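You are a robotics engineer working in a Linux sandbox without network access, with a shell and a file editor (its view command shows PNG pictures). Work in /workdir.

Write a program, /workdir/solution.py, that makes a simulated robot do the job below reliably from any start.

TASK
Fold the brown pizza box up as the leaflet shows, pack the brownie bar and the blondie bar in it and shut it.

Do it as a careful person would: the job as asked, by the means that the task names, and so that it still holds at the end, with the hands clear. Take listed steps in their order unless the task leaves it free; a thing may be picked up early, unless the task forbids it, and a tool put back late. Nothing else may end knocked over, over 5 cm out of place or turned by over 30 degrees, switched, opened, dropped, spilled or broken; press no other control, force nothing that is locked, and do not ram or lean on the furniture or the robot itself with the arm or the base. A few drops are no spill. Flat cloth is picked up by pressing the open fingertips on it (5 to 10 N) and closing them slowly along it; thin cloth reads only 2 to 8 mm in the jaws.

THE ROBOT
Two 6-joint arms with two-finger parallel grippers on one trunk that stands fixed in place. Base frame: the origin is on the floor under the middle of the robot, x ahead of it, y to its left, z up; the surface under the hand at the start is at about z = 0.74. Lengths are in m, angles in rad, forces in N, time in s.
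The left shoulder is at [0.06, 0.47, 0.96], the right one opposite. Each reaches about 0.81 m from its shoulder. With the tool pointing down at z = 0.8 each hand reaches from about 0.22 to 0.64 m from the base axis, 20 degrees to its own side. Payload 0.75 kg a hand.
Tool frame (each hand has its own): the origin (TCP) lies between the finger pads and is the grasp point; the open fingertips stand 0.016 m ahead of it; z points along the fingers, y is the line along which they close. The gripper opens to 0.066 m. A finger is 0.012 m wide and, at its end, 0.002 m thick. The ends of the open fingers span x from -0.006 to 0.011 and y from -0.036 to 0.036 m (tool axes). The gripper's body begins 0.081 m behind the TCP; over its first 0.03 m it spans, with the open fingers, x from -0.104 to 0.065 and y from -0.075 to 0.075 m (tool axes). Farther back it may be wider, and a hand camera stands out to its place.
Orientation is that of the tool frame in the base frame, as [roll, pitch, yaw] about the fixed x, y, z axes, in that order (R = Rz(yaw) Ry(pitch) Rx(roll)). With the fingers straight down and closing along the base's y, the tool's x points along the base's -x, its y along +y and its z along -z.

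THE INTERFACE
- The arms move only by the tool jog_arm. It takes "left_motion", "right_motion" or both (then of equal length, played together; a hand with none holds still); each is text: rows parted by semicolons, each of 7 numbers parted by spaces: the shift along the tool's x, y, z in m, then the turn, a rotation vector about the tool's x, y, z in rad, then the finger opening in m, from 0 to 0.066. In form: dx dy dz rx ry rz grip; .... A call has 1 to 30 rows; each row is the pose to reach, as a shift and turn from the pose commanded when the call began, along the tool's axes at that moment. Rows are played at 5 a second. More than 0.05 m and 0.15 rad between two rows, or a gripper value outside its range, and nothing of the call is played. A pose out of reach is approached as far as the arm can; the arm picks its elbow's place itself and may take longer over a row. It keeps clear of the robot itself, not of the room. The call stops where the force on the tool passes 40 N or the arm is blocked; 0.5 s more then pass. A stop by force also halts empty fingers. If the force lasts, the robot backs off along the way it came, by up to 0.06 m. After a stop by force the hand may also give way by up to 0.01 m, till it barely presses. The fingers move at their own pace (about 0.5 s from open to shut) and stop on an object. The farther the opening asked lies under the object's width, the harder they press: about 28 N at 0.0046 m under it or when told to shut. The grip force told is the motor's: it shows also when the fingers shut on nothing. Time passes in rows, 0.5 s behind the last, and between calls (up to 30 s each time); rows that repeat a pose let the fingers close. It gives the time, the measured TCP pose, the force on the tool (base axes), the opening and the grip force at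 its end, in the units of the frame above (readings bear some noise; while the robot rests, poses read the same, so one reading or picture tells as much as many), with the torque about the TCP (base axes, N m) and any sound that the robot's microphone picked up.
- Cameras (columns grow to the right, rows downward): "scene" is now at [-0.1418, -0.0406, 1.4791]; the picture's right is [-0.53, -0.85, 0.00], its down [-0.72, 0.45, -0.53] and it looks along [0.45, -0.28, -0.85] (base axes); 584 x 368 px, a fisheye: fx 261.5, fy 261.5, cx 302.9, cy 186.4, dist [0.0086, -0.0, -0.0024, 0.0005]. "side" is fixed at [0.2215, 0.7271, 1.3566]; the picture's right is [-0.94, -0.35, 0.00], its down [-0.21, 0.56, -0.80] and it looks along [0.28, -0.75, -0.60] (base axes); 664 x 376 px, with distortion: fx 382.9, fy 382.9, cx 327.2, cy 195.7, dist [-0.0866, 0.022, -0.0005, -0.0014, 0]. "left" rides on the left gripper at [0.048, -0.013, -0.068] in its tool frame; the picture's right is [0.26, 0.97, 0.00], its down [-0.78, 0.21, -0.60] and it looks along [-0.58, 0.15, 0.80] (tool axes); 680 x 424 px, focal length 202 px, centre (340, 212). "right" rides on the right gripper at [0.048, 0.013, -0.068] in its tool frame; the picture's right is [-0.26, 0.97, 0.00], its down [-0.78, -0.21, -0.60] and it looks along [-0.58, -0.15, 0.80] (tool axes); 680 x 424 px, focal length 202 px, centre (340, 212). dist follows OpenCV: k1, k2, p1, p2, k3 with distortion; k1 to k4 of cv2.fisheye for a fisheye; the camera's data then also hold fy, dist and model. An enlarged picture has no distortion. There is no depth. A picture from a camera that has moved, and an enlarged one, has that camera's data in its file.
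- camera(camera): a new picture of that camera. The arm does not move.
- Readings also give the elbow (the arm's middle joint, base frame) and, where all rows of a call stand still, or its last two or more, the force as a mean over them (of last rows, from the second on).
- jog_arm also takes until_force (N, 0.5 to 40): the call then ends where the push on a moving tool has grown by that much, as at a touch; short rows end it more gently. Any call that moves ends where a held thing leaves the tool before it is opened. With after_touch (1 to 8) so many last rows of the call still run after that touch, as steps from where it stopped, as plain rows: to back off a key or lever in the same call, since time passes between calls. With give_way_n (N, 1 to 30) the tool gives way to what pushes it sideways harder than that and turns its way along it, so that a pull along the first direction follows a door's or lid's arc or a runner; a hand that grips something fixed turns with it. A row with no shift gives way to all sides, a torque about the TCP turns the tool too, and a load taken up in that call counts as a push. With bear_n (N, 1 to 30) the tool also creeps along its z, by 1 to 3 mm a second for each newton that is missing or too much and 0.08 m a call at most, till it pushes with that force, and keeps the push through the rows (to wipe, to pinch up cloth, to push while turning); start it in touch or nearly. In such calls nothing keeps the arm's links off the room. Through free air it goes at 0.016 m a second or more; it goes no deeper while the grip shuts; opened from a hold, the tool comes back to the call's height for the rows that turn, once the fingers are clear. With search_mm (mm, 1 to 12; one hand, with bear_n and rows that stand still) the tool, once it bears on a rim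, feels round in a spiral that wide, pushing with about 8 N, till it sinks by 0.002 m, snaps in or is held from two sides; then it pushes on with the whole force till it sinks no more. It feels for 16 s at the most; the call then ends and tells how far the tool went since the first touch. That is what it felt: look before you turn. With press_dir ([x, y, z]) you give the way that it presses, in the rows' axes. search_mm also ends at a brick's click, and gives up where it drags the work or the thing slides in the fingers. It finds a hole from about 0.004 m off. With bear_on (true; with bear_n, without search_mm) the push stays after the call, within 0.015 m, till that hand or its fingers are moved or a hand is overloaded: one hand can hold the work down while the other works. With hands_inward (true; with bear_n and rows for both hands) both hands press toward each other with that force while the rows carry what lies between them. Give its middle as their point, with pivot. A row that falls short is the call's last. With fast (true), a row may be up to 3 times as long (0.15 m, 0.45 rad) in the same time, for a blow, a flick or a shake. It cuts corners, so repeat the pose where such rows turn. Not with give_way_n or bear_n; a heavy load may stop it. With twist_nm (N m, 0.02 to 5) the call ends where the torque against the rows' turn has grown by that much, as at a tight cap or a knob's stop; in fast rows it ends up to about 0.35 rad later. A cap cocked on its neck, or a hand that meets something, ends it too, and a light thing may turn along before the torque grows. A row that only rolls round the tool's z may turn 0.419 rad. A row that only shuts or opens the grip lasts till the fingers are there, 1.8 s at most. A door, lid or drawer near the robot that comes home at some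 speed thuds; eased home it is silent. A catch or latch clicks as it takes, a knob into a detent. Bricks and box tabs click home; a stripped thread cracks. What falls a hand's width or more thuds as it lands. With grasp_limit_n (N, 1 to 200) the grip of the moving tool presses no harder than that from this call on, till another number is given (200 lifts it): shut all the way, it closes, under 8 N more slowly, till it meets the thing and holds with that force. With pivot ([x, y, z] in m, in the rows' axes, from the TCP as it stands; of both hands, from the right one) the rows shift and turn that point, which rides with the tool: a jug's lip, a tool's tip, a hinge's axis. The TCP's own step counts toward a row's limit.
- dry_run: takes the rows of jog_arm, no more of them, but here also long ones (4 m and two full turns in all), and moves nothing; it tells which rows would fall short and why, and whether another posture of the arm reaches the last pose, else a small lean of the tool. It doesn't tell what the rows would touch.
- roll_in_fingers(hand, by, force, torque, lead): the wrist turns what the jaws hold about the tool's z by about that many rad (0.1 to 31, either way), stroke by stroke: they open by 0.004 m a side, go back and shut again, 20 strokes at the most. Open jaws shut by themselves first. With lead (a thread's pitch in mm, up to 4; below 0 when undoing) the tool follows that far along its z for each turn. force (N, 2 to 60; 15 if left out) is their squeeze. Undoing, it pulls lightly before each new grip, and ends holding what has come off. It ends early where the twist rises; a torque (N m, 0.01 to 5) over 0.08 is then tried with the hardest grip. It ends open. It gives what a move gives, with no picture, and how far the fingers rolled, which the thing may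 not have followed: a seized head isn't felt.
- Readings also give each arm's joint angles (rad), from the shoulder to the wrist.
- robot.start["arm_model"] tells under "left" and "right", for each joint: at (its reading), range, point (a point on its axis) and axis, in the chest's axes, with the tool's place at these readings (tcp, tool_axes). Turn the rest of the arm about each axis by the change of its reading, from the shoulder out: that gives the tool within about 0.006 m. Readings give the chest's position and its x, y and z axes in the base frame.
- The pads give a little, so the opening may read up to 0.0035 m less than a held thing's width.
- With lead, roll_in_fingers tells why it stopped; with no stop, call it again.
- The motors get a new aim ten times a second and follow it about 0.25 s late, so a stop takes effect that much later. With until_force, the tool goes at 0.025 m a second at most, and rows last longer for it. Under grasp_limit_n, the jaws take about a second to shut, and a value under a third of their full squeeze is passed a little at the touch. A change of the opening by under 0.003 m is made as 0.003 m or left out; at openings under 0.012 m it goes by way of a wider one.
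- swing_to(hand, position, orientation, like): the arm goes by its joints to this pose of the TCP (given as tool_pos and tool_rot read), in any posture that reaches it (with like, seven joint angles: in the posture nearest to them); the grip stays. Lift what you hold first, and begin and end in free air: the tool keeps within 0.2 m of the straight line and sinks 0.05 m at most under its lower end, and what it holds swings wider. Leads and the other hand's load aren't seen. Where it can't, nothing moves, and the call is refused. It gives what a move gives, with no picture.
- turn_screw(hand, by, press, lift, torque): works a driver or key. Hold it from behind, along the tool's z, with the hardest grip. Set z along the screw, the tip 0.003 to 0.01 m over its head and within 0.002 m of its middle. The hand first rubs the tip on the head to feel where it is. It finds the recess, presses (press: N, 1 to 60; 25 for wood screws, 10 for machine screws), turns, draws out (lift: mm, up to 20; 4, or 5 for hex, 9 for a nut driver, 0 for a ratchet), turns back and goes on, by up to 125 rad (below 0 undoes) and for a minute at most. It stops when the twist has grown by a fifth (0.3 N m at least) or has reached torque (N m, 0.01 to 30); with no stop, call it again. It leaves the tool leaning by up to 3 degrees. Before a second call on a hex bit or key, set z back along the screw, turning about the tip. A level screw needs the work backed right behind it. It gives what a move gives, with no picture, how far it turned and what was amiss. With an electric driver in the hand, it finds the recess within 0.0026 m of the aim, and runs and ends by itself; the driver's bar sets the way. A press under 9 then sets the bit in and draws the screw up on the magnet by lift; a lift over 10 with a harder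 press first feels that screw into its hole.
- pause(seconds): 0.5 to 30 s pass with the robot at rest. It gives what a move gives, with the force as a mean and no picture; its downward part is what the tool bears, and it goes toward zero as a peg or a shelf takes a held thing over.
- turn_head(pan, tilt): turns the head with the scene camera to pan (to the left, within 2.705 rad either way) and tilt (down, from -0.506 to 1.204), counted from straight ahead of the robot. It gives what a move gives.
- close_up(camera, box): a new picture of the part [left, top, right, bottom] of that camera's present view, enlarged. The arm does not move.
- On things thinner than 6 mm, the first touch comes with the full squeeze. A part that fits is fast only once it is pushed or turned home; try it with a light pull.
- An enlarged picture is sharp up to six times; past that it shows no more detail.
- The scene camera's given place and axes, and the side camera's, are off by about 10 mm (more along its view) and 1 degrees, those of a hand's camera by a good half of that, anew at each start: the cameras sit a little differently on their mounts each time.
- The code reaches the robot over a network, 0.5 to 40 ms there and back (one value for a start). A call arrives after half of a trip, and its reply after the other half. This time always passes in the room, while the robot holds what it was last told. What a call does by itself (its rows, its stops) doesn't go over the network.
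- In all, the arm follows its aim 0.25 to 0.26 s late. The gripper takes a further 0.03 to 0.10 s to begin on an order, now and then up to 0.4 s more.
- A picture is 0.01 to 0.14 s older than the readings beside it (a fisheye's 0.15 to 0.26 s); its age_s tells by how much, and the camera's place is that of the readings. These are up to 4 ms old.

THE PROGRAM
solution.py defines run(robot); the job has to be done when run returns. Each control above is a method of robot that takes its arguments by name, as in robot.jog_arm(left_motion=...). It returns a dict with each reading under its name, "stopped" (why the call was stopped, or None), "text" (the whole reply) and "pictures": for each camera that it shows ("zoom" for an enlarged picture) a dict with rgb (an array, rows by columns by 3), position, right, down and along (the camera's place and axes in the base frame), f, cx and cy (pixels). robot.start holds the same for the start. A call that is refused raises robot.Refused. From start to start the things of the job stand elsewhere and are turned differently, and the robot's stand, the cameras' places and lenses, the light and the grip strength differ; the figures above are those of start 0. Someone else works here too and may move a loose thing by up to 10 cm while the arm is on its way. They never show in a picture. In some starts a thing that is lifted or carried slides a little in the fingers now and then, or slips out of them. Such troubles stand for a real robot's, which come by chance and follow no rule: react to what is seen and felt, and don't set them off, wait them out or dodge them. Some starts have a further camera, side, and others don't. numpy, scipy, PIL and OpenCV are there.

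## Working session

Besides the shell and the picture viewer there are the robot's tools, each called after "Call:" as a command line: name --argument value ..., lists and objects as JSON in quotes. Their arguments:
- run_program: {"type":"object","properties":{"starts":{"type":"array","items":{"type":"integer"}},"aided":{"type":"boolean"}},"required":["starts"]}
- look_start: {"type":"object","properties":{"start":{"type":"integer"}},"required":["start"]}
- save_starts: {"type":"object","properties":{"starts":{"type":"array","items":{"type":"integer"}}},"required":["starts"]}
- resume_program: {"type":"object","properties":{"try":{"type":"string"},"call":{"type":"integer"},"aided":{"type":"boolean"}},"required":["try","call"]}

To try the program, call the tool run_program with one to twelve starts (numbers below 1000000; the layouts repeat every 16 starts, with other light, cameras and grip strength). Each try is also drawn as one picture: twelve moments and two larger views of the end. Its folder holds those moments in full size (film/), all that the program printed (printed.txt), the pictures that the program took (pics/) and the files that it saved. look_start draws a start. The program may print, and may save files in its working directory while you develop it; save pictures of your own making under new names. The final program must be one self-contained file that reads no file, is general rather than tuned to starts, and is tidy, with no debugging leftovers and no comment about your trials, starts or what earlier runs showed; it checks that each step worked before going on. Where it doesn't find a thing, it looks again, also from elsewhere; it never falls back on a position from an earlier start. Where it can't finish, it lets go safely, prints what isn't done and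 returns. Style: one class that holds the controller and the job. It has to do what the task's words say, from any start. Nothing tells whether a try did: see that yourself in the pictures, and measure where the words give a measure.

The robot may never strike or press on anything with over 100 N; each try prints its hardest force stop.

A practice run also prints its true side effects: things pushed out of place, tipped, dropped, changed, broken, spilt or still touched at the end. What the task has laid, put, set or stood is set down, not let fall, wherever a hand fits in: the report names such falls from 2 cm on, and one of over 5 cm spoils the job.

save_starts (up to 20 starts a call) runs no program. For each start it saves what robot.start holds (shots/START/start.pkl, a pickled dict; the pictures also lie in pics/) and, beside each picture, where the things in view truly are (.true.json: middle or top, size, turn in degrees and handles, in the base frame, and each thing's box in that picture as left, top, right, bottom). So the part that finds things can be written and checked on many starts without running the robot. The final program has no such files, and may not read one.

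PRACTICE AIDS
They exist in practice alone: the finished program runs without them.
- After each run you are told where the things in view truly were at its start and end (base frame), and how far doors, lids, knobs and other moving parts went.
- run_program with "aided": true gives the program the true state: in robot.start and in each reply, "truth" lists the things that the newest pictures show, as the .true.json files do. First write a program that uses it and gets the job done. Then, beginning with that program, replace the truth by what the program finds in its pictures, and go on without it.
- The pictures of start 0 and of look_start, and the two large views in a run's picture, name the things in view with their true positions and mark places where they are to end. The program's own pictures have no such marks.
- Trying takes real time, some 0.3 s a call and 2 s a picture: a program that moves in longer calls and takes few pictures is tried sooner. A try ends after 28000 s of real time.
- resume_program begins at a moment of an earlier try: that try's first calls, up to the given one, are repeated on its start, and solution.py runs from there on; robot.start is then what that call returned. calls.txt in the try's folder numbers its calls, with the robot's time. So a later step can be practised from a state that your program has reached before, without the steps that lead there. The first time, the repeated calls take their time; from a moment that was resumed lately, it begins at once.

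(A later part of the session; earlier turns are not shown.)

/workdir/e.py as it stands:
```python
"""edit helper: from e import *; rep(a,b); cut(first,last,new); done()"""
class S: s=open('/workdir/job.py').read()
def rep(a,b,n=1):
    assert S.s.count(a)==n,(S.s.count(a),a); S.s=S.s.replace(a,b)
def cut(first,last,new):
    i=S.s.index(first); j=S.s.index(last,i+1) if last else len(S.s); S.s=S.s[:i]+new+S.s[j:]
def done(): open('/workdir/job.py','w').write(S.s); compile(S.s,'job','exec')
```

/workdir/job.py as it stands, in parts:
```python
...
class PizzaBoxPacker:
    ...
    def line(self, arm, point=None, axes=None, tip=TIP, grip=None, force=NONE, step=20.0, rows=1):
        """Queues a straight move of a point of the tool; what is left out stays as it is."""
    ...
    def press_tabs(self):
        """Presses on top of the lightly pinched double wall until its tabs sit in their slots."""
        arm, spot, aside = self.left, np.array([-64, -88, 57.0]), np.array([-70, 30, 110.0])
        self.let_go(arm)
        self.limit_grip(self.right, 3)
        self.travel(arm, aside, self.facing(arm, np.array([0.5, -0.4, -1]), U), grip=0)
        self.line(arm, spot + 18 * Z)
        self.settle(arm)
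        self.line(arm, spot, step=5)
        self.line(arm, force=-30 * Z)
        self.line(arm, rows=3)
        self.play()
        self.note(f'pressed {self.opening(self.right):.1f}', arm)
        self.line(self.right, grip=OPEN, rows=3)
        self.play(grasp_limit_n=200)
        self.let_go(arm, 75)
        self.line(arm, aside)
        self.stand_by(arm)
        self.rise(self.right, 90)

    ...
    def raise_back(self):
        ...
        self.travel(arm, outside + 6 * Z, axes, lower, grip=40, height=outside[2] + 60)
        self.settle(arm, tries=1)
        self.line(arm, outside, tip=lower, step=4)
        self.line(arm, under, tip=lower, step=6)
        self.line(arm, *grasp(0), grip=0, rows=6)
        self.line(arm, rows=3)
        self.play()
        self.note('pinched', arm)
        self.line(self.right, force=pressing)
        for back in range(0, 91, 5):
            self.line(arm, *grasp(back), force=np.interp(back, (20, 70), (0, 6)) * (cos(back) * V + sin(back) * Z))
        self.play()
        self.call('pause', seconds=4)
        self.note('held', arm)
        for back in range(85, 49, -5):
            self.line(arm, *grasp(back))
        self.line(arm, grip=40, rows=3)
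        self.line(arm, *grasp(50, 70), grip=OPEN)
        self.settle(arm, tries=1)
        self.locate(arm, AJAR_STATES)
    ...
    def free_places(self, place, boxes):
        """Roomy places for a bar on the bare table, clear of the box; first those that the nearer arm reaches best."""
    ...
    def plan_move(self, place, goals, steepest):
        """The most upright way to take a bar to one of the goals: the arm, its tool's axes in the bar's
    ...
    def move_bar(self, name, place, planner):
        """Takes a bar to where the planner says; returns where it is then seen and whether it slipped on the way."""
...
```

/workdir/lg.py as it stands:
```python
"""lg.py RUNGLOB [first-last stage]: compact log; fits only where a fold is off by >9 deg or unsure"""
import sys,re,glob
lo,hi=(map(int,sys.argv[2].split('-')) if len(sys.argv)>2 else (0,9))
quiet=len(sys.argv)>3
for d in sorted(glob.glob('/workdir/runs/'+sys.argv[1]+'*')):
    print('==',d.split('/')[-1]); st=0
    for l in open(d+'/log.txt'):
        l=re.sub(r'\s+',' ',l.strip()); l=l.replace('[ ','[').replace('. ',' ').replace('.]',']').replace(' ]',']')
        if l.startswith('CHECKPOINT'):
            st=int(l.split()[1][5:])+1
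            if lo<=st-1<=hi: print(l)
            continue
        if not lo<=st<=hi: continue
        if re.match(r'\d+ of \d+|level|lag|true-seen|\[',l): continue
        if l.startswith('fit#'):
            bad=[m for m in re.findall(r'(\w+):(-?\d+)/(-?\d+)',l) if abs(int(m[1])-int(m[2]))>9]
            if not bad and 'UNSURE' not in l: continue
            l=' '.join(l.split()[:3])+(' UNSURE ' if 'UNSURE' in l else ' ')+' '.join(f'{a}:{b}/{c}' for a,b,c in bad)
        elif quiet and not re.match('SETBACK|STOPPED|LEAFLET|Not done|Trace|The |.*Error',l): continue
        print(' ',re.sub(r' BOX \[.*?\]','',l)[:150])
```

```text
truly, parts that move: brown pizza box right back ear turns from 90 (shut) to 0 (open) degrees: 0 at the start, -6.1 to 151.9 on the way, 89.8 at the end; brown pizza box right side turns from 90 (shut) to 0 (open) degrees: 0 at the start, 0 to 140.7 on the way, 89.2 at the end; brown pizza box back wall turns from 90 (shut) to 0 (open) degrees: -0 at the start, -1 to 90.5 on the way, 89.9 at the end; brown pizza box right lid wing turns from 90 (shut) to 0 (open) degrees: 0 at the start, 0 to 148.5 on the way, 88.4 at the end; brown pizza box lid turns from 90 (shut) to 0 (open) degrees: 0 at the start, -9.1 to 90.7 on the way, 90.7 at the end; brown pizza box right front ear turns from 90 (shut) to 0 (open) degrees: -0 at the start, -6.1 to 134.8 on the way, 89.6 at the end; brown pizza box front wall turns from 90 (shut) to 0 (open) degrees: -0 at the start, -0.2 to 90.5 on the way, 89.5 at the end; brown pizza box left back ear turns from 90 (shut) to 0 (open) degrees: 0 at the start, -5.4 to 149.1 on the way, 89.6 at the end
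2 setbacks

start 111: the program ran to its end; ended at 832 s after 392 calls; force stops 0; side effects: none; picture: runs/076_start111/film.png
truly, at the start (base frame, m): brown pizza box middle [0.461, 0.014, 0.741], turned 12.0 degrees; brownie bar middle [0.366, -0.29, 0.75], turned 5.0 degrees; brown pizza box inside top [0.46, 0.015, 0.742], turned 12.0 degrees; blondie bar middle [0.652, -0.264, 0.75], turned 9.0 degrees; brown pizza box left side middle [0.346, -0.011, 0.741], turned to 0.0 degrees (shut 90.0, open 0.0); brown pizza box left back ear middle [0.321, 0.106, 0.741], turned to 0.0 degrees (shut 90.0, open 0.0); brown pizza box back wall middle [0.435, 0.132, 0.741], turned to -0.0 degrees (shut 90.0, open 0.0); brown pizza box left front ear middle [0.372, -0.13, 0.741], turned to -0.0 degrees (shut 90.0, open 0.0); brown pizza box left lid wing middle [0.303, 0.227, 0.741], turned to 0.0 degrees (shut 90.0, open 0.0); brown pizza box front wall middle [0.486, -0.104, 0.741], turned to -0.0 degrees (shut 90.0, open 0.0); brown pizza box lid middle [0.41, 0.246, 0.741], turned to 0.0 degrees (shut 90.0, open 0.0); brown pizza box wall top middle [0.492, -0.132, 0.741], turned to -0.0 degrees (shut 90.0, open 0.0); brown pizza box right side middle [0.575, 0.039, 0.741], turned to 0.0 degrees (shut 90.0, open 0.0); brown pizza box right back ear middle [0.549, 0.156, 0.741], turned to 0.0 degrees (shut 90.0, open 0.0); brown pizza box inner wall middle [0.498, -0.159, 0.741], turned to -0.0 degrees (shut 90.0, open 0.0); brown pizza box right front ear middle [0.6, -0.08, 0.741], turned to -0.0 degrees (shut 90.0, open 0.0)
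truly, at the end (base frame, m): brown pizza box middle [0.412, -0.044, 0.741], turned 10.0 degrees; brownie bar middle [0.408, -0.003, 0.752], turned 10.0 degrees; brown pizza box inside top [0.412, -0.043, 0.742], turned 10.0 degrees; blondie bar middle [0.419, -0.074, 0.752], turned 10.0 degrees; brown pizza box wall top middle [0.428, -0.135, 0.793], turned to 85.8 degrees (shut 90.0, open 0.0); brown pizza box left front ear middle [0.367, -0.146, 0.767], turned to 89.6 degrees (shut 90.0, open 0.0); brown pizza box front wall middle [0.429, -0.137, 0.767], turned to 89.5 degrees (shut 90.0, open 0.0); brown pizza box inner wall middle [0.428, -0.132, 0.768], turned to 93.3 degrees (shut 90.0, open 0.0); brown pizza box lid flap middle [0.427, -0.129, 0.766], turned to 88.1 degrees (shut 90.0, open 0.0); brown pizza box right front ear middle [0.489, -0.124, 0.767], turned to 89.6 degrees (shut 90.0, open 0.0); brown pizza box left lid wing middle [0.326, -0.058, 0.769], turned to 90.9 degrees (shut 90.0, open 0.0); brown pizza box left side middle [0.322, -0.06, 0.767], turned to 89.4 degrees (shut 90.0, open 0.0); brown pizza box lid middle [0.411, -0.04, 0.79], turned to 92.1 degrees (shut 90.0, open 0.0); brown pizza box back wall middle [0.395, 0.05, 0.767], turned to 89.5 degrees (shut 90.0, open 0.0); brown pizza box left back ear middle [0.333, 0.036, 0.767], turned to 89.6 degrees (shut 90.0, open 0.0); brown pizza box right back ear middle [0.458, 0.058, 0.767], turned to 89.6 degrees (shut 90.0, open 0.0)
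truly, parts that move: brown pizza box left side turns from 90 (shut) to 0 (open) degrees: 0 at the start, 0 to 143.7 on the way, 89.4 at the end; brown pizza box left back ear turns from 90 (shut) to 0 (open) degrees: 0 at the start, -12.2 to 149.6 on the way, 89.6 at the end; brown pizza box back wall turns from 90 (shut) to 0 (open) degrees: -0 at the start, -1.1 to 90.5 on the way, 89.5 at the end; brown pizza box left front ear turns from 90 (shut) to 0 (open) degrees: -0 at the start, -12.2 to 135.1 on the way, 89.6 at the end; brown pizza box left lid wing turns from 90 (shut) to 0 (open) degrees: 0 at the start, 0 to 152.3 on the way, 90.9 at the end; brown pizza box front wall turns from 90 (shut) to 0 (open) degrees: -0 at the start, -0.1 to 91.6 on the way, 89.5 at the end; brown pizza box lid turns from 90 (shut) to 0 (open) degrees: 0 at the start, -8.6 to 92.1 on the way, 92.1 at the end; brown pizza box wall top turns from 90 (shut) to 0 (open) degrees: -0 at the start, -0 to 90 on the way, 85.8 at the end
0 setbacks
```

```bash
cd /workdir; grep -B6 -A1 "^SETBACK" runs/076_start102/log.txt | cut -c1-170; echo ======; python3 lg.py 076_start110 | cut -c1-150 | grep -B12 -A6 SETBACK; for r in runs/076_start*; do echo -n "${r#runs/076_}: "; grep -E "^(roll|pinch )" $r/log.txt | sed -e 's/BOX.*//' -e 's/  */ /g' -e 's/\[ *[0-9.]* /[/' | cut -c1-60 | tr '\n' '|' | sed -e 's/front=/f/g' -e 's/top=/t/g' -e 's/inner=/i/g' -e 's/[FN]S=[0-9]* *//g' -e 's/roll . ..//g' -e 's/NFE[=0-9]*//g'; echo; done
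```

```text
level 2.5 
caught err [2.5 7.8 2.7] 
up err [-5.  -2.2 -6. ] back=11 lid=34 flap=20
  fit#256 hover 588/610  dbox [ 0.2 -0.5  0.1] true-fit [ -3.7 -10.7  -1.2] lid:5/4
pinched [ -2.1 337.1  34.5] back=0 lid=7 flap=33 BOX [ -3.9 -10.   -0.6]
STOPPED 259 raise_back/raise_lid stopped in row 5 (right hand): the force on the tool passed its limit at 40 N (the reading
SETBACK stopped in row 5 (right hand): the force on the tool passed its limit at 40 N (the readings are from after the stop); the commanded pose is now the measured one t
box 0.95 [410.  -40.   10.4] lid=6 flap=16 BOX [ -4.9 -19.   -1.8]
======
  box 0.59 [298 168 38]
  adjusted 3.9 [5, 4]
  brownie 0.84 [466 -52 54]
  gap 0
  brownie 0.92 [466 -53.5 57]
  brownie 0.81 [466 -52 57]
  gripped 0.044 2.6 err [0.4 -1.9 9.2]
  down err [2.8 2.2 12]
  brownie 0.94 [587.5 -202.5 27]
  gap 32
  blondie 0.95 [586 168 66]
  gap 2
  SETBACK the blondie bar is out of reach
  box 0.60 [302 180 40]
  adjusted 3.9 [5, 5]
  brownie 0.88 [590 -204 22]
  gap 30
  blondie 0.95 [590 168 66]
  gap 6
--
  caught err [-3.7 0.1 1]
  lift err [0.3 1.1 1.9] top=14 inner=15
  scoop err [0.3 -1 2.6] inner=57
  front up [-0.5 -94.9 72.3] front=79 top=7 inner=38 FS=76 FFE=86 NS=78 NFE=87
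  roll 1 41 [55.3 -87.3 58.1] front=83 top=13 inner=76 FS=81 FFE=89 NS=81 NFE=89
  back front=48 top=2 inner=38 FFE=80 NFE=80
  roll 2 33 [53 -84.6 50] front=87 top=9 inner=98 FS=84 FFE=89 NS=84 NFE=89
  roll 2 30 [51.7 -87.5 34.1] front=90 top=12 inner=124 FS=86 NS=86
  roll 2 16 [52.8 -89.1 25.1] top=32 inner=128
  pinch 5.2 [54.1 -93.9 23.4] top=53 FS=88 NS=88
  pressed 6.3 [-58.1 -74.2 32.7] top=76 inner=105
  fit#279 lock_front 1144/1222 FFE:71/82
  SETBACK the tabs did not catch front=51 top=38 inner=69 FS=82 FFE=82 NS=83 NFE=82
  box 0.90 [398 4 7.7]
  fit#297 find_anew 1160/1230 top:27/38 inner:79/69 FFE:71/82
  hold 25 [-2 4 25] [41.1 82.6 3.5]
  roll 3 31 [53.1 -89.5 44.4] front=81 inner=85 FS=90 FFE=89 NS=90 NFE=89
  roll 3 30 [51.3 -89.3 30.8] front=87 top=46 inner=98
  roll 3 14 [50.5 -90.4 17.8] front=90 top=60 inner=109
start100:  [-86.7 57.1] f84 t12 i81 | [-85. 47.2] f85 t10 i106 FFE=89| [-88.3 32.3] f90 i135 | [-88.2 19.8] t40 i128|pinch 5.1 [-91.5 18.5] t53 i126 |
start101:  [-86. 59. ] f83 t12 i77 FFE=88 | [-83.5 49.5] f85 t9 i101 FFE=89| [-86.8 33.7] f90 i132 | [-87.3 20.8] t38 i129|pinch 5.1 [-91.1 19.5] t53 i126|
start102:  [-88. 59.9] f85 t12 i77 FFE=92 | [-85.4 47.8] f88 t8 i108 FFE=89| [-87. 36.7] t14 i122| [-90.5 19.3] f90 t40 i126 |pinch 5.1 [-94. 18.4] t54|
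start103:  [-82.9 59.6] f90 t15 i66 FFE=108 | [-85.2 47.6] f85 t12 i104 FFE=8| [-88.2 32.8] f89 i131 | [-89. 18.1] t40 i128 |pinch 5.0 [-92.5 17.7] t53|
start104:  [-85.1 56.9] f84 t12 i79 FFE=88| [-84.3 49.1] f85 t10 i101 FFE=8| [-88.5 31.4] f90 i134 | [-87.3 18.4] t38 i128|pinch 5.0 [-91.5 16.7] t53 i126|
start105:  [-84.7 58.2] f87 t14 i71 FFE=95| [-84.9 47.8] f86 t10 i102 FFE=8| [-87.4 31.3] f90 i130 | [-89.3 19.6] t38 i128|pinch 5.7 [-93.3 15.7] t55 i124|
start106:  [-85.9 58.4] t12 i75 FFE=91 NF| [-84. 48.5] f85 t10 i100 FFE=89| [-87.2 32.4] f90 i131 | [-88.7 18. ] t37 i129|pinch 5.1 [-92.1 16.9] t53 i126 |
start107:  [-85.9 56.3] f84 t12 i78 FFE=89 | [-84.3 47.4] f86 t9 i102 FFE=89| [-87.7 32.2] f90 i132 | [-87.8 17.7] t36 i128 |pinch 5.4 [-92.3 17. ] t54 i126|
start108:  [-86.4 56.1] f83 t11 i81 FFE=88| [-85.1 51.3] f84 t9 i97 FFE=89 | [-88.7 34.8] f90 i130 | [-88.6 18.1] t39 i127|pinch 5.1 [-92. 17.4] t53|
start109:  [-87.4 58.9] f84 t15 i72 FFE=92 | [-86.3 49. ] f86 t12 i99 FFE=89| [-88.5 34.1] f89 i127 | [-88.4 19. ] t37 |pinch 5.3 [-93. 17.9] t53|
start110:  [-87.3 58.1] f83 t13 i76 FFE=89| [-84.6 50. ] f87 t9 i98 FFE=89 | [-87.5 34.1] f90 t12 i124 | [-89.1 25.1] t32 i128|pinch 5.2 [-93.9 23.4] t53 | [-89.5 44.4] f81 i85 FFE=89 | [-89.3 30.8] f87 t46 i98| [-90.4 17.8] f90 t60 i109|pinch 5.2 [-94.2 17.2] t64 i116|
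start111:  [-84.5 60. ] f87 t12 i74 FFE=95| [-84.4 47.4] f87 t10 i107 FFE=8| [-87. 34.3] f90 t11 i130 | [-87.8 21. ] t38 i127|pinch 4.9 [-92.2 19.4] t54|
```

```bash
cd /workdir; sed -n '/CHECKPOINT stage4/,/CHECKPOINT stage5/p' runs/076_start102/log.txt | cut -c1-150; echo =====; sed -n '1,/CHECKPOINT stage0/p' runs/076_start110/log.txt | cut -c1-150 | tail -22; grep -h "^pressed" runs/076_start*/log.txt runs/071_start*/log.txt runs/069_start*/log.txt| cut -c1-60 | awk '{printf "%s | ", $0} NR%3==0 {print ""}' | tr -s ' '
```

```text
CHECKPOINT stage4 call 199 t 430.9 cpu 25
lag [ 3.1  2.7 -0. ] FBE=87 BOX [-10.  -8.  -1.]
lag [-0.8  0.5 -0. ]  BOX [-8. -6. -1.]
  fit#214 drag 1064/1137  dbox [0.9 1.9 0.3] true-fit [-7.9 -7.9 -1.1] top:88/85
  fit#217 hover 641/697  dbox [-3.1  1.4 -0. ] true-fit [-4.8 -9.3 -1.1] top:88/85
firmed [-0. -2. 31.] [  0.3 -91.7  57.8] top=89 inner=91 BOX [-3.1 -9.6 -1.1]
hold 21 [-2.  0. 25.] [ -1.3 -19.3   6.1] 
  fit#224 hover 588/607  dbox [0.9 1.3 0.1] true-fit [-5.  -9.9 -1.2] 
  fit#227 hover 531/555  dbox [1.3 0.5 0. ] true-fit [ -5.2 -10.7  -1.2] 
level 2.4  BOX [ -4.3 -11.3  -1.2]
caught err [1.8 5.8 2.8] 
up err [-3.2 -0.4 -3.9] 
hold 21 [-2. -4. 26.] [  1.5 -17.6   5.9]  BOX [ -4.3 -14.3  -1.2]
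  fit#236 hover 585/612  dbox [-0.2 -3.3 -0.1] true-fit [-4.1 -9.9 -1.1] 
  fit#239 hover 528/554  dbox [1.3 0.5 0. ] true-fit [ -4.1 -10.7  -1.1] 
level 2.6  BOX [ -3.3 -11.2  -1.1]
caught err [ 1.  -0.9  2.8] 
up err [-5.3 -3.  -4.9] flap=7
  fit#246 hover 582/608  dbox [ 0.6 -0.3 -0. ] true-fit [ -3.9 -10.9  -1.1] flap:5/7
  fit#249 hover 527/554  dbox [ 1.5  0.4 -0. ] true-fit [ -4.2 -11.6  -1.1] 
level 2.5 
caught err [2.5 7.8 2.7] 
up err [-5.  -2.2 -6. ] back=11 lid=34 flap=20
  fit#256 hover 588/610  dbox [ 0.2 -0.5  0.1] true-fit [ -3.7 -10.7  -1.2] lid:5/4
pinched [ -2.1 337.1  34.5] back=0 lid=7 flap=33 BOX [ -3.9 -10.   -0.6]
STOPPED 259 raise_back/raise_lid stopped in row 5 (right hand): the force on the tool passed its limit at 40 N (the reading
SETBACK stopped in row 5 (right hand): the force on the tool passed its limit at 40 N (the readings are from after the stop); the commanded pose is no
box 0.95 [410.  -40.   10.4] lid=6 flap=16 BOX [ -4.9 -19.   -1.8]
  fit#277 find_anew 1068/1135  dbox [ 3.6 -2.1 -0.5] true-fit [-8.6 -6.9 -1.2] flap:14/16
  fit#280 hover 644/709  dbox [-3.7  1.2 -0. ] true-fit [-4.9 -8.1 -1.2] 
firmed [ 1. -1. 30.] [ -0.6 -90.2  57.8]  BOX [-3.4 -8.4 -1.2]
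hold 21 [-4. -7. 27.] [  1.6 -19.6   5.8] 
  fit#288 hover 573/604  dbox [ 0.3  0.7 -0.1] true-fit [ -4.6 -10.2  -1.1] flap:12/16
pinched [  1.5 336.1  41.3] lid=9 flap=38 BOX [-4.1 -7.3 -1.1]
held [  3.9  69.8 248. ] back=90 flap=-18 FBE=90 NBE=90 BOX [-8.1 -3.3  1.3]
  fit#296 raise_back 756/804  dbox [-4.2  5.4  1.9] true-fit [-3.9 -8.8 -0.6] back:26/29 lid:12/9 flap:3/2 NBE:90/87
CHECKPOINT stage5 call 296 t 631.9 cpu 42
=====
lag [ 0.7 -0.8 -0. ]  BOX [ 5. -4.  0.]
lag [-0.7 -0.2 -0. ] 
lag [ 0.8 -0.6 -0. ] 
lag [-0.4  0.1 -0. ] 
  fit#139 drag 1324/1408  dbox [0.8 0.8 0.9] true-fit [ 4.2 -4.8 -0.9] 
331 of 361 (0, 0, 0) 
230 of 293 (0, 0, 0)  BOX [-2.6 -3.8 -3.1]
208 of 232 (0, 0, 0)  BOX [ 4.1 -0.9  1.7]
282 of 337 (0, 0, 0)  BOX [-1.  -0.7 -0.3]
175 of 214 (0, 0, 0)  BOX [ 1.7 -3.2  0.4]
348 of 378 (0, 0, 0)  BOX [ 1.3 -1.5  0.5]
408 of 422 (0, 0, 0) 
278 of 357 (0, 0, 0)  BOX [-3.4 -5.7 -0.3]
363 of 402 (0, 0, 0)  BOX [-4.7 -5.4 -0.5]
320 of 456 (0, 0, 0)  BOX [-3.2 -4.2 -0.3]
289 of 342 (0, 0, 0) 
287 of 399 (0, 0, 0) 
adjusted 4.7 [6, 6]  BOX [-2.1 -3.9 -0.2]
632 of 665 [0. 0. 0.] 
   [-0.3  0.3 -0.1 -1.6  1.8 -3. ] [-10.2   1.8   8.4] [-0.5 -0.1  0.2]
   [-0.9 -0.3  0.2  2.7 -0.4 -0.9] [ 2.5  1.5 -0.7] [ 0.3 -0.3  0.5]
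CHECKPOINT stage0 call 167 t 254.1 cpu 23
pressed 6.2 [-64.9 -88.2 55.7] top=89 inner=92 | pressed err [ 1.3 -2.3 2.6] lid=91 flap=89 BOX [ 1.9 -4.4 - | pressed 6.2 [-63.5 -89. 56.7] top=90 inner=90 BOX [4.6 6. | 
pressed err [ 0.3 -0. -1.2] lid=91 flap=90 BOX [ 3.7 -0.8 - | pressed 6.1 [-64.7 -87.1 56.3] top=90 inner=91 | pressed err [ 1.4 -0.6 -0. ] lid=92 flap=88 BOX [ -4.9 -14.3 | 
pressed 6.2 [-64.9 -90. 58.6] top=91 inner=90 BOX [ 0.3 -0 | pressed err [2.6 1.2 1. ] lid=91 flap=89 BOX [-0.4 -4.4 -1.2 | pressed 6.2 [-65. -85.8 54.8] top=89 inner=92 | 
pressed err [-0.5 -0.3 -1.8] lid=91 flap=90 BOX [ 3.2 -5.7 - | pressed 6.1 [-65.6 -88.3 52.8] top=90 inner=91 FS=89 NS=89 | pressed err [-1.3 0. -1.4] lid=90 flap=90 BOX [ 2.1 -0.7 - | 
pressed 6.2 [-64. -88.7 56. ] top=90 inner=91 FS=89 NS=89 | pressed err [ 0.4 -1.1 3.8] lid=91 flap=90 BOX [-0.6 -2.3 - | pressed 6.5 [-66.1 -88. 56.7] top=91 inner=90 FS=89 NS=89 | 
pressed err [-0.1 -1.8 -0.6] lid=90 flap=90 BOX [-1.3 -1. - | pressed 6.2 [-65.8 -89.6 56.3] top=90 inner=90 back=-0 BOX | pressed err [2.3 2.4 1.1] lid=90 flap=90 BOX [ 4.2 -0.7 -0.4 | 
pressed 6.5 [-62.4 -88.2 56.9] top=91 inner=90 FS=89 NS=89 | pressed err [2.9 1.2 3. ] lid=91 flap=90 BOX [ 7.9 -3.9 -0.5 | pressed 6.3 [-58.1 -74.2 32.7] top=76 inner=105 BOX [-4. - | 
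pressed 6.3 [-66.2 -86.8 54.2] top=88 inner=92 BOX [-4.8 -0 | pressed err [-1.4 0.5 1.3] lid=91 flap=90 BOX [-4.4 -6.3 - | pressed 6.2 [-62.7 -89.2 55.2] top=90 inner=90 back=-1 FS=8 | 
pressed err [-0.9 -0.7 2. ] lid=92 flap=88 BOX [ 7.7 -6.6 | pressed 6.2 [-63.6 -88.8 56.5] top=90 inner=91 FS=89 NS=89 | pressed err [-4.6 0.4 0.2] lid=92 flap=88 BOX [-1.3 -4.1 - | 
pressed 6.3 [-65.8 -89.3 56.3] top=91 inner=90 BOX [6.4 4.2 | pressed err [ 1.9 -0.5 1.2] lid=90 flap=90 BOX [ 3.4 -3.9 - | pressed 6.5 [-62.4 -84.9 53.3] top=90 inner=91 back=-1 BOX | 
pressed err [-1.2 -0.5 -1.1] lid=91 flap=90 BOX [ 3.7 -3.1 - | pressed 6.3 [-61.1 -88.4 54.9] top=90 inner=91 BOX [-0.6 8 | pressed err [2.2 1. 1.5] lid=91 flap=90 BOX [-0.6 0.2 0.8 | 
pressed 6.4 [-63.9 -86.7 57.2] top=90 inner=90 back=-0 BOX | pressed err [-1.3 -1. 1. ] lid=90 flap=90 BOX [ 4.5 -1.5 | pressed 6.2 [-63.7 -88.5 55.7] top=90 inner=91 BOX [8.1 3.9 | 
pressed err [ 0.8 -2.1 -1.6] lid=90 flap=90 BOX [ 6.5 -3.5 - | pressed 6.3 [-66.4 -86.4 53.2] top=88 inner=92 BOX [-1.6 -0 | pressed err [ 0.9 -1.3 -1.4] lid=90 flap=90 BOX [-1.2 -7.1 - | 
pressed 6.5 [-63.7 -88.1 56.7] top=91 inner=89 BOX [7. 3.6 | pressed err [ 0.6 -3.3 -0.7] lid=91 flap=90 BOX [ 4.6 -4.3 - | pressed 6.4 [-64.6 -90.4 57.3] top=91 inner=89 BOX [-0.7 4 | 
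pressed err [ 0.5 0.1 -0.2] lid=90 flap=90 BOX [-1.3 -3.4 | pressed 6.5 [-59.8 -86.7 54.3] top=90 inner=90 back=-0 BOX | pressed err [-0.2 1. 1. ] back=88 lid=94 flap=86 BOX [ 9. | 
pressed 6.2 [-64.7 -87.7 54.2] top=91 inner=90 BOX [ 1.3 10 | pressed err [0.5 0.4 1.3] lid=90 flap=91 BOX [0.1 3.8 0.8] | pressed 6.3 [-64. -86.2 55.4] top=90 inner=90 BOX [11.1 0 | 
pressed err [1.2 2. 1.6] lid=91 flap=89 BOX [11.4 -8.9 -1.1 | pressed 6.3 [-63.5 -90. 56.5] top=90 inner=90 BOX [14.2 -0 | pressed err [ 1.3 -1.4 -0.5] lid=91 flap=89 BOX [10.7 -9.3 - | 
pressed 6.4 [-61.4 -89.2 58. ] top=92 inner=88 BOX [1. 3.6 | pressed err [-0.7 -2.2 2. ] lid=91 flap=89 BOX [ 1.2 -4. - | pressed 6.3 [-62.8 -85.6 53.9] top=90 inner=91 BOX [-0.3 0 | 
pressed err [-0.6 -0.7 -0.2] lid=90 flap=90 BOX [-2.1 -5.5 - | pressed 6.4 [-66.2 -85.4 55.2] top=89 inner=91 BOX [-0.4 4 | pressed err [0.9 0.4 1.1] lid=90 flap=90 BOX [ 1.7 -1.4 -0. | 
pressed 6.1 [-60.1 -86. 54. ] top=90 inner=91 BOX [ 8.6 -1 | pressed err [2.7 2.8 2.2] lid=92 flap=89 BOX [ 8.5 -6. -0.7 | pressed 6.2 [-63.3 -87.9 57.2] top=92 inner=89 BOX [1.9 7.1 | 
pressed 6.3 [-59.3 -87.9 54.7] top=90 inner=90 BOX [ 1.9 10 | pressed err [-0.4 -0.6 -0.9] lid=90 flap=91 BOX [0.9 2.4 0.6 | pressed 6.4 [-61.9 -91.6 58.6] top=91 inner=90 BOX [1.6 3.5 | 
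pressed err [ 2.7 -0.6 -0.6] lid=91 flap=89 BOX [ 1. -4.8 - | pressed 6.5 [-64.1 -89.6 58.7] top=91 inner=90 BOX [3.8 6.4 | pressed err [ 0.5 -0. 2.3] lid=91 flap=90 BOX [ 4. -1.6 | 
pressed 6.3 [-64.1 -90.1 59.4] top=91 inner=89 BOX [-0.3 -5 | pressed err [-1.3 -0. -0.9] lid=91 flap=89 BOX [ -3.7 -16.3 | pressed 6.3 [-64.2 -88.9 57.3] top=90 inner=90 back=-0 BOX | 
pressed err [-3.3 3.2 1.2] lid=91 flap=89 BOX [-1.5 -7.3 - | 
```

```bash
cd /workdir; sed -n '/    def comfortable/,/    def pack(/p' job.py
```

```text
    def comfortable(self, arm, point, axes):
        """Whether a hand can come down to a pose with a bent arm and wrist, clear of the robot's plate."""
        origin, frame = self.box_frame()
        point, axes = origin + frame @ (point - axes @ TIP), frame @ axes
        beyond = (point + HAND @ axes.T)[:, ::2] - PLATE
        postures = np.array([inverse(point + up * Z, axes, arm.sign, UPRIGHT) for up in (0, 75)])
        return ((postures > JOINT_LOW + (0.1, 0.1, 0.24, 0.1, 2.05, 0.15)).all() and (postures < JOINT_HIGH - 0.08).all()
                and np.linalg.norm(np.maximum(beyond, 0), axis=1).min() > 24 and beyond[:, 0].min() > -25)

    def plan_move(self, place, goals, steepest):
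        """The most upright way to take a bar to one of the goals: the arm, its tool's axes in the bar's
        frame at either end, and the goal. None if there is no way."""
        leans = itertools.product((9, 0, 18, -9, -18, -26, -34, *range(22, steepest + 1, 4)), (0, 6, -6, 12, -12, 16, -16),
                                  (0, 4, -4, 8, -8, 12, -12))
        leans = sorted(leans, key=lambda lean: abs(lean[0] - 5) + 4 * abs(lean[1]) + 1.5 * abs(lean[2]))
        point, axes = self.in_box(place)
        for goal, (along, *asides), arm in itertools.product(goals, leans, (self.right, self.left)):
            first, last = (tool_axes((sin(along), sin(aside), -cos(along)), V) for aside in asides)
            end, end_axes = self.in_box(goal)
            for take in (first, turn(Z, 180) @ first):
                if self.comfortable(arm, point + 8 * Z, axes @ take) and self.comfortable(arm, end + 8 * Z, end_axes @ last):
                    return SimpleNamespace(arm=arm, take=take, put=last, goal=goal)
        return None

    def holds_bar(self, arm):
        return arm is self.carrier and self.opening(arm) > 15

    def pick_bar(self, name, place, planner):
        """Grips a bar gently across its middle and lifts it; returns the planner's way of moving it."""
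        height, arm = 80, None
        for _ in range(12):
            if height > 40:
                plan = planner(place)
                if not plan:
                    raise Setback(f'the {name} bar is out of reach')
                if arm and arm is not plan.arm:
                    self.park(arm)
            point, axes = self.in_box(place)
            self.travel(plan.arm, point + height * Z, axes @ plan.take, grip=OPEN, height=height if arm is plan.arm else 90)
            arm = plan.arm
            self.settle(arm)
            seen = self.find_bar(self.hand_view(arm), name, place, 180, 1.5)
            if seen is None:
                place, height, arm = self.spot_bar(name), 80, None
                continue
            change = seen - place
            change[2] = (change[2] + 90) % 180 - 90
            place = place + change
            if np.linalg.norm(change) > (40 if height > 40 else 10):
                height = 80
            elif height > 40:
                height = 36
            elif self.grip_bar(arm, place, plan.take):
                return plan
            else:
                height = 80
        raise Setback(f'the {name} bar could not be picked up')

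    def grip_bar(self, arm, place, grasp):
        point, axes = self.in_box(place)
        self.line(arm, point + 30 * Z, axes @ grasp)
        self.line(arm, point + max(8, 36 * abs(grasp[2, 1])) * Z, step=8)
        self.settle(arm)
        self.limit_grip(arm, 4)
        self.carrier = arm
        self.line(arm, grip=0)
        self.line(arm, rows=6)
        self.play()
        self.note(f"gripped {self.reading[arm.name + '_grip_width']} {self.reading[arm.name + '_grip_force']}", arm, TIP, point)
        if 33 < self.opening(arm) < 57:
            self.line(arm, point + 30 * Z, step=6)
            self.play()
            if self.holds_bar(arm):
                return True
        self.release(arm, OPEN)
        return False

    def release(self, arm, grip):
        self.line(arm, grip=grip, rows=4)
        self.line(arm, rows=2)
        self.limit_grip(arm, 200)
        self.carrier = None

    def move_bar(self, name, place, planner):
        """Takes a bar to where the planner says; returns where it is then seen and whether it slipped on the way."""
        plan = self.pick_bar(name, place, planner)
        arm, (point, axes) = plan.arm, self.in_box(plan.goal)
        self.travel(arm, point + 70 * Z, axes @ plan.put, height=75)
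        self.settle(arm, tries=1)
        if self.holds_bar(arm):
            self.line(arm, point + 24 * Z, step=12)
            self.settle(arm, tries=1)
        slipped = not self.holds_bar(arm)
        if not slipped:
            self.line(arm, point + (8 + 15 * abs(plan.put[1, 2])) * Z, step=4)
            self.line(arm, rows=2)
            self.play()
            self.note('down', arm, TIP, point)
        self.release(arm, 61)
        self.rise(arm, 80)
        self.line(arm, grip=OPEN)
        self.settle(arm, tries=1)
        if self.lies_inside(plan.goal):
            self.locate(arm)
        seen = self.find_bar(self.hand_view(arm), name, plan.goal, 150, 1.5)
        self.park(arm)
        return self.spot_bar(name) if seen is None else seen, slipped

    def clear_table(self):
        """Moves a bar aside if it lies where the blank is to be folded."""
        boxes = np.linspace(self.box, WALL_WORK, 6)
        outline = np.array(list(itertools.product(np.linspace(-0.5, 0.5, 5), repeat=2))) * BAR[:2]
        for name in BARS:
            place, slipped = self.spot_bar(name), False
            for attempt in itertools.count():
                gap = self.box_distance(place[:2] + outline @ turn(Z, place[2])[:2, :2].T, boxes).min()
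                self.note(f'gap {gap:.0f}')
                if gap > 5 and not slipped:
                    break
                if attempt == 4:
                    raise Setback(f'the {name} bar is in the way')
                place, slipped = self.move_bar(name, place, lambda start: self.plan_move(start, self.free_places(start, boxes), 46))

    def lies_inside(self, place):
        point, axes = self.in_box(place)
        return (abs(point[:2]) + abs(axes[:2, :2]) @ BAR[:2] / 2 < 80).all()

    def plan_packing(self, place, slots):
        """A way for a bar to a free slot in the box or, if it lies too far off for that, to a nearer place."""
        free = [v for v in slots if all(abs(v - taken) > 55 for taken in self.packed.values())]
        return (self.plan_move(place, [self.box + turn(Z, self.box[2]) @ (0, v, 0) for v in free], 26)
                or self.plan_move(place, self.free_places(place, [self.box]), 46))

    def pack_bar(self, name, slots):
        """Sets a bar down in the box. If it slips from the fingers, it is taken up again, wherever it lands."""
        place, slipped = self.spot_bar(name), False
        for attempt in itertools.count():
            if self.lies_inside(place) and not slipped:
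                break
            if attempt == 5:
                raise Setback(f'the {name} bar is not in the box')
            place, slipped = self.move_bar(name, place, lambda start: self.plan_packing(start, slots))
        self.note(f'packed {self.in_box(place)[0]} {place[2] - self.box[2]:.0f}')
        self.packed[name] = self.in_box(place)[0][1]

    def pack(self):
```

```bash
cd /workdir; for r in runs/*_start{3,9,14,19,25,30,35,41,46,51,57,62,67,73,78,83,89,94,99,105,110}; do [ -f $r/log.txt ] && { echo -n "${r#runs/}: "; sed -n '1,/CHECKPOINT stage0/p' $r/log.txt | grep -E "^(gap|blondie|brownie|SETBACK)" | sed -e 's/BOX.*//' | tr -s ' ' | cut -c1-32 | sed -e 's/brownie 0... /R/' -e 's/blondie 0... /L/' | tr '\n' ' ' | cut -c1-250; echo; }; done | tail -22; sed -n '/    def free_places/,/    def comfortable/p' job.py;  sed -n '/    def box_distance/,/^$/p' job.py; sed -n '/    def prepare/,$p' job.py | head -20
```

```text
065_start62: R[466. -56. 58.]  gap 0  R[469. -56. 57.]  R[470.5 -56. 55.5]  R[ 583. -209.5 27. ] gap 33  L[590. 164. 66.]  gap 6  

066_start67: R[474. -96. 42.]  gap 0  R[475.5 -97.5 42. ]  R[474. -97.5 42. ]  R[ 569.5 -225.5 25.5 gap 41  L[614. -96. 30.]  gap 0  L[615.5 -99. 30. ]  L[614. -99. 31.5]  L[ 636.5 -286.5 16.5 gap 118  

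066_start73: R[ 486. -100. 46.]  gap 0  R[ 490.5 -100. 45. ] R[ 490.5 -101.5 45.  R[ 590.5 -206.5 27.  gap 36  L[622. 196. 6.]  gap 35  

066_start78: R[466. -56. 58.]  gap 0  R[470.5 -56. 55.5]  R[470.5 -56. 55.5]  R[ 596.5 -218.5 28.5 gap 50  R[ 595. -215.5 30. ] R[ 595. -215.5 28.5] R[ 595. -217. 36.]  R[ 599.5 -223. 28.5] R[ 596.5 -218.5 22.5 R[ 595. -215.5 34.5] R[ 593.5 -215.5 36.  R[ 598. -2

069_start78: R[466. -52. 58.]  gap 0  R[469. -55. 55.5]  R[469. -55. 57.]  R[ 584.5 -208. 27. ] gap 33  L[590. 164. 66.]  gap 6  

069_start83: R[ 474. -100. 46.]  gap 0  R[ 477. -101.5 42. ] R[ 475.5 -101.5 42.  R[ 581.5 -222.5 25.5 gap 42  L[ 614. -100. 30.]  gap 0  L[ 618.5 -104.5 30.  L[ 617. -103. 31.5]  L[ 639. -288. 16.5]  gap 120  

071_start89: R[490. -96. 46.]  gap 0  R[ 493. -102. 45.]  R[ 490. -102. 45.]  R[ 592. -206.5 25.5] gap 36  L[622. 200. 6.]  gap 37  

071_start94: R[462. -56. 58.]  gap 0  R[468. -56. 57.]  R[465. -56. 57.]  R[ 587.5 -208. 27. ] gap 35  L[590. 168. 66.]  gap 6  

071_start99: R[ 474. -100. 42.]  gap 0  R[ 475.5 -101.5 42.  R[ 475.5 -100. 40.5] R[ 572.5 -228.5 25.5 gap 45  L[ 614. -100. 30.]  gap 0  L[ 617. -101.5 31.5] L[ 614. -101.5 31.5] L[ 645. -292. 16.5]  gap 127  

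076_start105: R[ 490. -100. 46.]  gap 0  R[ 491.5 -101.5 45.  R[ 491.5 -101.5 45.  R[ 586. -206.5 27. ] gap 33  L[622. 196. 6.]  gap 35  

076_start110: R[466. -52. 54.]  gap 0  R[466. -53.5 57. ]  R[466. -52. 57.]  R[ 587.5 -202.5 27.  gap 32  L[586. 168. 66.]  gap 2  SETBACK the blondie bar is out o R[ 590. -204. 22.]  gap 30  L[590. 168. 66.]  gap 6  

    def free_places(self, place, boxes):
        """Roomy places for a bar on the bare table, clear of the box; first those that the nearer arm reaches best."""
        top = self.from_above(self.overview, 0, WALL_WORK, 400, 4)
        own = (abs((top.places - place[:2]) @ turn(Z, place[2])[:2, :2]) < BAR[:2] / 2 + 20).all(2)
        free = (own | self.bare_table(top)) & (self.box_distance(top.places, boxes) > 24)
        room = cv2.distanceTransform(np.uint8(np.pad(free, 1)), cv2.DIST_L2, 5)[1:-1, 1:-1] * top.cell
        reach = top.places - (60, 470 * np.sign(place[1]))
        room = np.min([sample(room, (top.places + step * unit(reach) - top.places[0, 0]) / top.cell + 0.5)
                       for step in (-42, 0, 42)], 0)
        worth = np.minimum(room, 52) - 0.02 * np.linalg.norm(top.places - place[:2], axis=2)
        goals = np.dstack([top.places, np.degrees(np.arctan2(reach[..., 1], reach[..., 0]))])
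        bands = [(room > 38) & (np.linalg.norm(reach, axis=2) < limit) for limit in range(570, 700, 20)]
        return [goals[band][worth[band].argmax()] for band in bands if band.any()]

    def comfortable(self, arm, point, axes):
    def box_distance(self, places, boxes):
        """How far places on the table are from the box as it slides through those poses."""
        points = np.column_stack([places.reshape(-1, 2), np.full(places.size // 2, TABLE)])
        poses = [panel_poses(box, self.angles) for box in boxes]
        covered = np.any([first_panel(pose, 1e6 * Z, points)[0] >= 0 for pose in poses], 0)
        edges = cKDTree(np.vstack([edge_points(pose)[:, :2] for pose in poses]))
        return edges.query(places)[0] * ~covered.reshape(places.shape[:-1])

    def prepare(self):
        """Finds the blank, makes room for it and brings it within easy reach of both arms."""
        self.survey(90)
        self.calibrate()
        self.clear_table()
        start = self.box
        self.drag(WALL_WORK, 14)
        if np.linalg.norm(self.box[:2] - start[:2]) > 100:
            self.park(*self.arms)
            self.calibrate()

    def stages(self):
        """The job in the leaflet's order: what is done, by which method, and in which states that may leave the folds."""
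        def either(part, high):
            return [sweep(f'{which} {part}', 0, high) for which in SIDES]

        flap = sweep('flap', 0, 70)
        return [('finding the box', self.prepare, []),
                ('raising the side walls', self.raise_sides, either('side', 85)),
                ('folding the front ears in', self.fold_front_ears, either('front ear', 80)),
```

```bash
cd /workdir; cat > /tmp/ed.py <<'EOF'
from e import *
rep("""        self.line(self.right, force=pressing)
        for back in range(0, 91, 5):
""","""        for back in range(0, 91, 5):
            self.line(self.right, force=pressing * np.interp(back, (25, 60), (0.5, 1)), rows=2)
""")
rep("np.array([-64, -88, 57.0])","np.array([-64, -90, 57.0])")
rep('''        """Moves a bar aside if it lies where the blank is to be folded."""
        boxes =''','''        """Moves a bar aside if it lies where the blank is to be folded and there is a better place for it."""
        def planner(start):
            return self.plan_move(start, self.free_places(start, boxes), 46)

        boxes =''')
rep("""                if gap > 5 and not slipped:
""","""                if gap > 5 and not slipped or not planner(place):
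""")
rep("self.move_bar(name, place, lambda start: self.plan_move(start, self.free_places(start, boxes), 46))","self.move_bar(name, place, planner)")
done()
EOF
PYTHONPATH=. python3 /tmp/ed.py; sed -n '/    def fold_wing(/,/    def in_box/p' job.py | head -150
```

```text
    def fold_wing(self, name, peak):
        """Bends a wing in two strokes. Half way up it is seen face on or edge on, which tells its angle
        less well than the stroke does. The second stroke pushes back a flap that already stands."""
        sign = SIDES[name.split()[0]]
        self.hold_floor()
        if self.angles[name] < 28:
            self.pinch_fold(self.left, name, (122 * sign, 297), -V + 0.12 * sign * U, sign * U, 100, 0.5)
            if self.angles[name] < 12:
                return
            self.angles[name] = 52.0
        self.pinch_fold(self.left, name, (125 * sign, 299), -V - (0.3 * sign + 0.04) * U, sign * U, peak, 12)
        if self.angles['flap'] > 30:
            self.look(sweep('flap', 0, 64))

    def fold_flap(self, name, peak):
        self.hold_floor()
        self.pinch_fold(self.left, name, (0, 355), -V, -U, peak)

    def fold_lid(self):
        self.drag(LID_WORK, 30)
        for which in SIDES:
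            self.bend(which + ' wing', 91, 154, self.fold_wing)
        self.bend('flap', 60, 115, self.fold_flap)
        self.park(*self.arms)

    # --------------------------------------------------------------- packing

    def in_box(self, place):
```

```bash
cd /workdir; sed -n '/    def pack(self/,/    def prepare/p' job.py; sed -n '/    def stages/,$p' job.py
```

```text
    def pack(self):
        """Packs the first bar into the slot that the second need not be carried over."""
        self.look()
        self.drag(LID_WORK, 30)
        second = self.in_box(self.spot_bar(BARS[1]))[0]
        slots = sorted((-30, 42), key=lambda v: -abs(v - second[1]))
        for name in BARS:
            if name not in self.packed:
                self.pack_bar(name, slots)

    # -------------------------------------------------------------- shutting

    def behind_lid(self, along, back, lid):
        point, axes = self.on_panel('lid', (0, 146.7 + along), {'back': back, 'lid': lid})
        return point - 3 * axes[:, 2]

    def swing_lid(self):
        """Pushes the lid over from behind until its wings are in, while the right hand stops the box."""
        arm, stop = self.left, self.right
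        back, lid = self.angles['back'], self.angles['lid']
        way = BENT_SWING if lid > 18 else FRESH_SWING
        states = [state for state in way if sum(state[1:]) > back + lid] or way[-1:]
        edge = self.behind_lid(182, back, lid)
        tilt = np.interp(edge[2], (25, 55), (40, 55))
        if back + lid < 45:
            approach = np.maximum(edge + [(0, 40, 30), (0, 14, -30), (0, -12, -24)], (-np.inf, -np.inf, tilt - 35))
        else:
            outward = sin(back + lid) * V - cos(back + lid) * Z
            approach = self.behind_lid(states[0][0], back, lid) + np.outer((45, 25, 8), outward)
        steep, axes = (self.facing(arm, -V * sin(angle) - Z * cos(angle), U) for angle in (tilt, 55))
        self.travel(arm, approach[0], steep, grip=0)
        self.line(arm, approach[1])
        self.travel(stop, np.array([0, -125.0, 60]), self.facing(stop, V * sin(52) - Z * cos(52), U), grip=OPEN)
        self.settle(arm, stop, tries=1)
        self.line(stop, np.array([0, -110.0, 26]))
        self.line(stop, np.array([0, -98.0, 26]), step=4)
        self.line(arm, approach[2])
        for state in states:
            self.line(arm, self.behind_lid(*state), axes, step=10 if state[2] < 50 else 6)
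            if state[2] == 45:
                self.line(arm, rows=2)
                self.play()
                self.note('wings', arm, TIP, self.behind_lid(*state))
                if (self.pose(arm, TIP)[0] - self.behind_lid(*state)) @ unit(V + Z) > 8:
                    raise Setback('the wings did not go in')
        self.play()
        self.angles.update(back=90.0, lid=64.0)

    def straddle(self, lid, flap, above=0):
        """The right hand's pose with one fingertip on the lid and the other on its flap."""
        spots = (self.on_panel(name, (0, v), {'lid': lid, 'flap': flap}) for name, v in (('lid', 294), ('flap', 357)))
        return self.astride(*(point - axes[:, 2] + above * Z for point, axes in spots))

    def tuck_flap(self):
        """The right jaws take the lid over, squeeze its flap in and bring both down, while the left hand
        backs the box."""
        stop, arm, flap = self.left, self.right, self.angles['flap']
        self.line(arm, np.array([0, -135.0, 45]))
        self.line(arm, np.array([0, -135.0, 130]))
        self.line(arm, **self.straddle(64, flap, 35))
        self.settle(arm, tries=1)
        self.line(arm, **self.straddle(64, flap, 8), step=10)
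        self.line(arm, **self.straddle(68, flap + 4), step=5)
        self.play()
        self.note('landed', arm, TIP, self.straddle(68, flap + 4)['point'])
        for point in ((0, 50, 105), (0, 125, 70), (0, 115, 38)):
            self.line(stop, np.array(point), step=14)
        self.settle(stop, tries=1)
        self.line(stop, np.array([0, 96.5, 38]), force=-1.5 * V, step=4)
        self.play()
        self.note('backed', stop)
        for state in ((68, 85), (69, 100), (71, 111), (75, 113), (81, 110)):
            self.line(arm, **self.straddle(*state), force=1.5 * V, rows=3)
        self.play()
        self.note('tucked', arm, TIP, self.straddle(*state)['point'])
        for lid, tilt, grip in ((82, 20, 42), (82, 8, OPEN), (86, 8, OPEN), (90, 8, OPEN)):
            way = cos(tilt) * V + sin(tilt) * Z
            point = self.behind_lid(148, 90, lid) - 2 * Z - way * grip / 2
            self.line(arm, point, self.facing(arm, np.cross(way, U), way), grip=grip, rows=3)
        self.settle(arm, tries=3)
        self.call('pause', seconds=4)
        self.note('pressed', arm, TIP, point)
        self.line(stop, rows=4)
        self.line(stop, np.array([0, 130.0, 50]), step=6)
        self.line(stop, np.array([0, 200.0, 100]))
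        self.play()
        self.line(arm, point + 25 * Z, step=6)
        self.line(arm, np.array([0, -170.0, 170]))
        self.park(stop)
        self.angles.update(back=88.0, lid=92.0, flap=88.0)

    def shut(self):
        if self.angles['back'] + self.angles['lid'] < 120:
            self.fold_lid()
        self.swing_lid()
        self.tuck_flap()
        views, back = self.look(LID_STATES), self.angles['back']
        ajar, level = (sum(self.cover(view, panel_poses(self.box, {**self.angles, 'lid': slope - back})) for view in views)
                       for slope in (172, 180))
        self.note(f'ajar {ajar - level:.0f}')
        if back + self.angles['lid'] < 170 or ajar > level:
            raise Setback('the lid does not stay shut')

    # --------------------------------------------------------------- the job

    def prepare(self):
    def stages(self):
        """The job in the leaflet's order: what is done, by which method, and in which states that may leave the folds."""
        def either(part, high):
            return [sweep(f'{which} {part}', 0, high) for which in SIDES]

        flap = sweep('flap', 0, 70)
        return [('finding the box', self.prepare, []),
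                ('raising the side walls', self.raise_sides, either('side', 85)),
                ('folding the front ears in', self.fold_front_ears, either('front ear', 80)),
                ('locking the front wall', self.lock_front, [[LOCKED, *FRONT_STATES[1:]]]),
                ('folding the back ears in', self.fold_back_ears, either('back ear', 86)),
                ('raising the back wall', self.raise_lid, [AJAR_STATES]),
                ('folding the wings and the flap in', self.fold_lid, [LID_STATES[-4:], *either('wing', 92), flap]),
                ('packing the bars', self.pack, [LID_STATES[-4:]]),
                ('shutting the lid', self.shut, [LID_STATES, [{'flap': 62}, {'flap': 88}]])]

    def persist(self, step, unknowns):
        """Does a stage. After a setback the hands draw back, the box is found anew and the stage goes on."""
        for attempt in range(5):
            try:
                if attempt:
                    self.withdraw()
                if attempt and unknowns:
                    self.find_anew(*unknowns)
                return step()
            except (Setback, self.robot.Refused) as trouble:
                self.note(f'SETBACK {trouble}')
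                last = trouble
        raise Setback(last)

    def run(self, first=0):
        stages = self.stages()
        for number, (_, step, unknowns) in enumerate(stages):
            if number < first:  # dev
                continue  # dev
            try:
                self.persist(step, unknowns)
                self.save(f'stage{number}')
            except Setback as trouble:
                print(f'Not done ({trouble}):', ', '.join(what for what, _, _ in stages[number:]))
                break
        try:
            self.withdraw()
        except (Setback, self.robot.Refused) as trouble:
            print(f'The hands could not be parked ({trouble}).')
```

```bash
cd /workdir; python3 - <<'EOF'
import glob,re
import numpy as np
for f in sorted(glob.glob('runs/0[5-7]*_start*/log.txt')):
    run=f.split('/')[1]
    if run[:3] in('064','065'): continue
    L=open(f).read().split('\n'); last={}
    out=[]
    for l in L:
        m=re.search(r'fit#(\d+) (\w+).*dbox \[([^\]]*)\]',l)
        if m:
            d=np.array(m[3].split(),float)
            if np.hypot(*d[:2])>14: out.append(f'box#{m[1]}:{m[2]} {d.round()}')
        m=re.match(r'(brownie|blondie) 0\.\d+ \[([^\]]*)\]',l)
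        if m:
            p=np.array(m[2].split(),float)
            if m[1] in last and np.hypot(*(p-last[m[1]])[:2])>22: out.append(f'{m[1]} {(p-last[m[1]]).round()}')
            last[m[1]]=p
        if l.startswith('down'): last={}
    if out: print(run,*out[:4])
EOF
```

```text
052_start16 brownie [23. 92.  0.] brownie [ -3. -36.   2.] blondie [-282.  151.   86.] blondie [ 277. -149.  -82.]
052_start29 brownie [-51. -69.   3.]
054_start30 box#259:lock_front [-12.  10.   5.] box#320:lock_front [-12.  10.   6.]
066_start66 box#393:shut [  5. -13.  -1.] box#470:shut [  1. -15.  -1.] box#510:shut [ -3. -16.  -0.] box#547:shut [  3. -16.  -1.]
066_start78 brownie [ 126. -162.  -27.]
066_start79 blondie [ 88. -56. -10.]
069_start49 blondie [-56. 233. -22.] blondie [  50. -233.   22.]
069_start82 brownie [-50. -70.   8.]
069_start86 brownie [-21. -76.   4.]
071_start82 brownie [ 10. -64.   0.]
071_start88 brownie [160. 210. -62.] brownie [-154. -208.   60.]
071_start89 box#410:move_bar [-16.  -6.   6.]
071_start92 brownie [-21. -52.  -2.]
071_start94 blondie [-196. -169.  -58.]
071_start96 brownie [88. 28. -2.]
076_start107 blondie [-52.  27.   4.]
076_start110 blondie [-130. -140.  -16.] blondie [ 68. 135.  16.] blondie [18. 46. -2.]
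```

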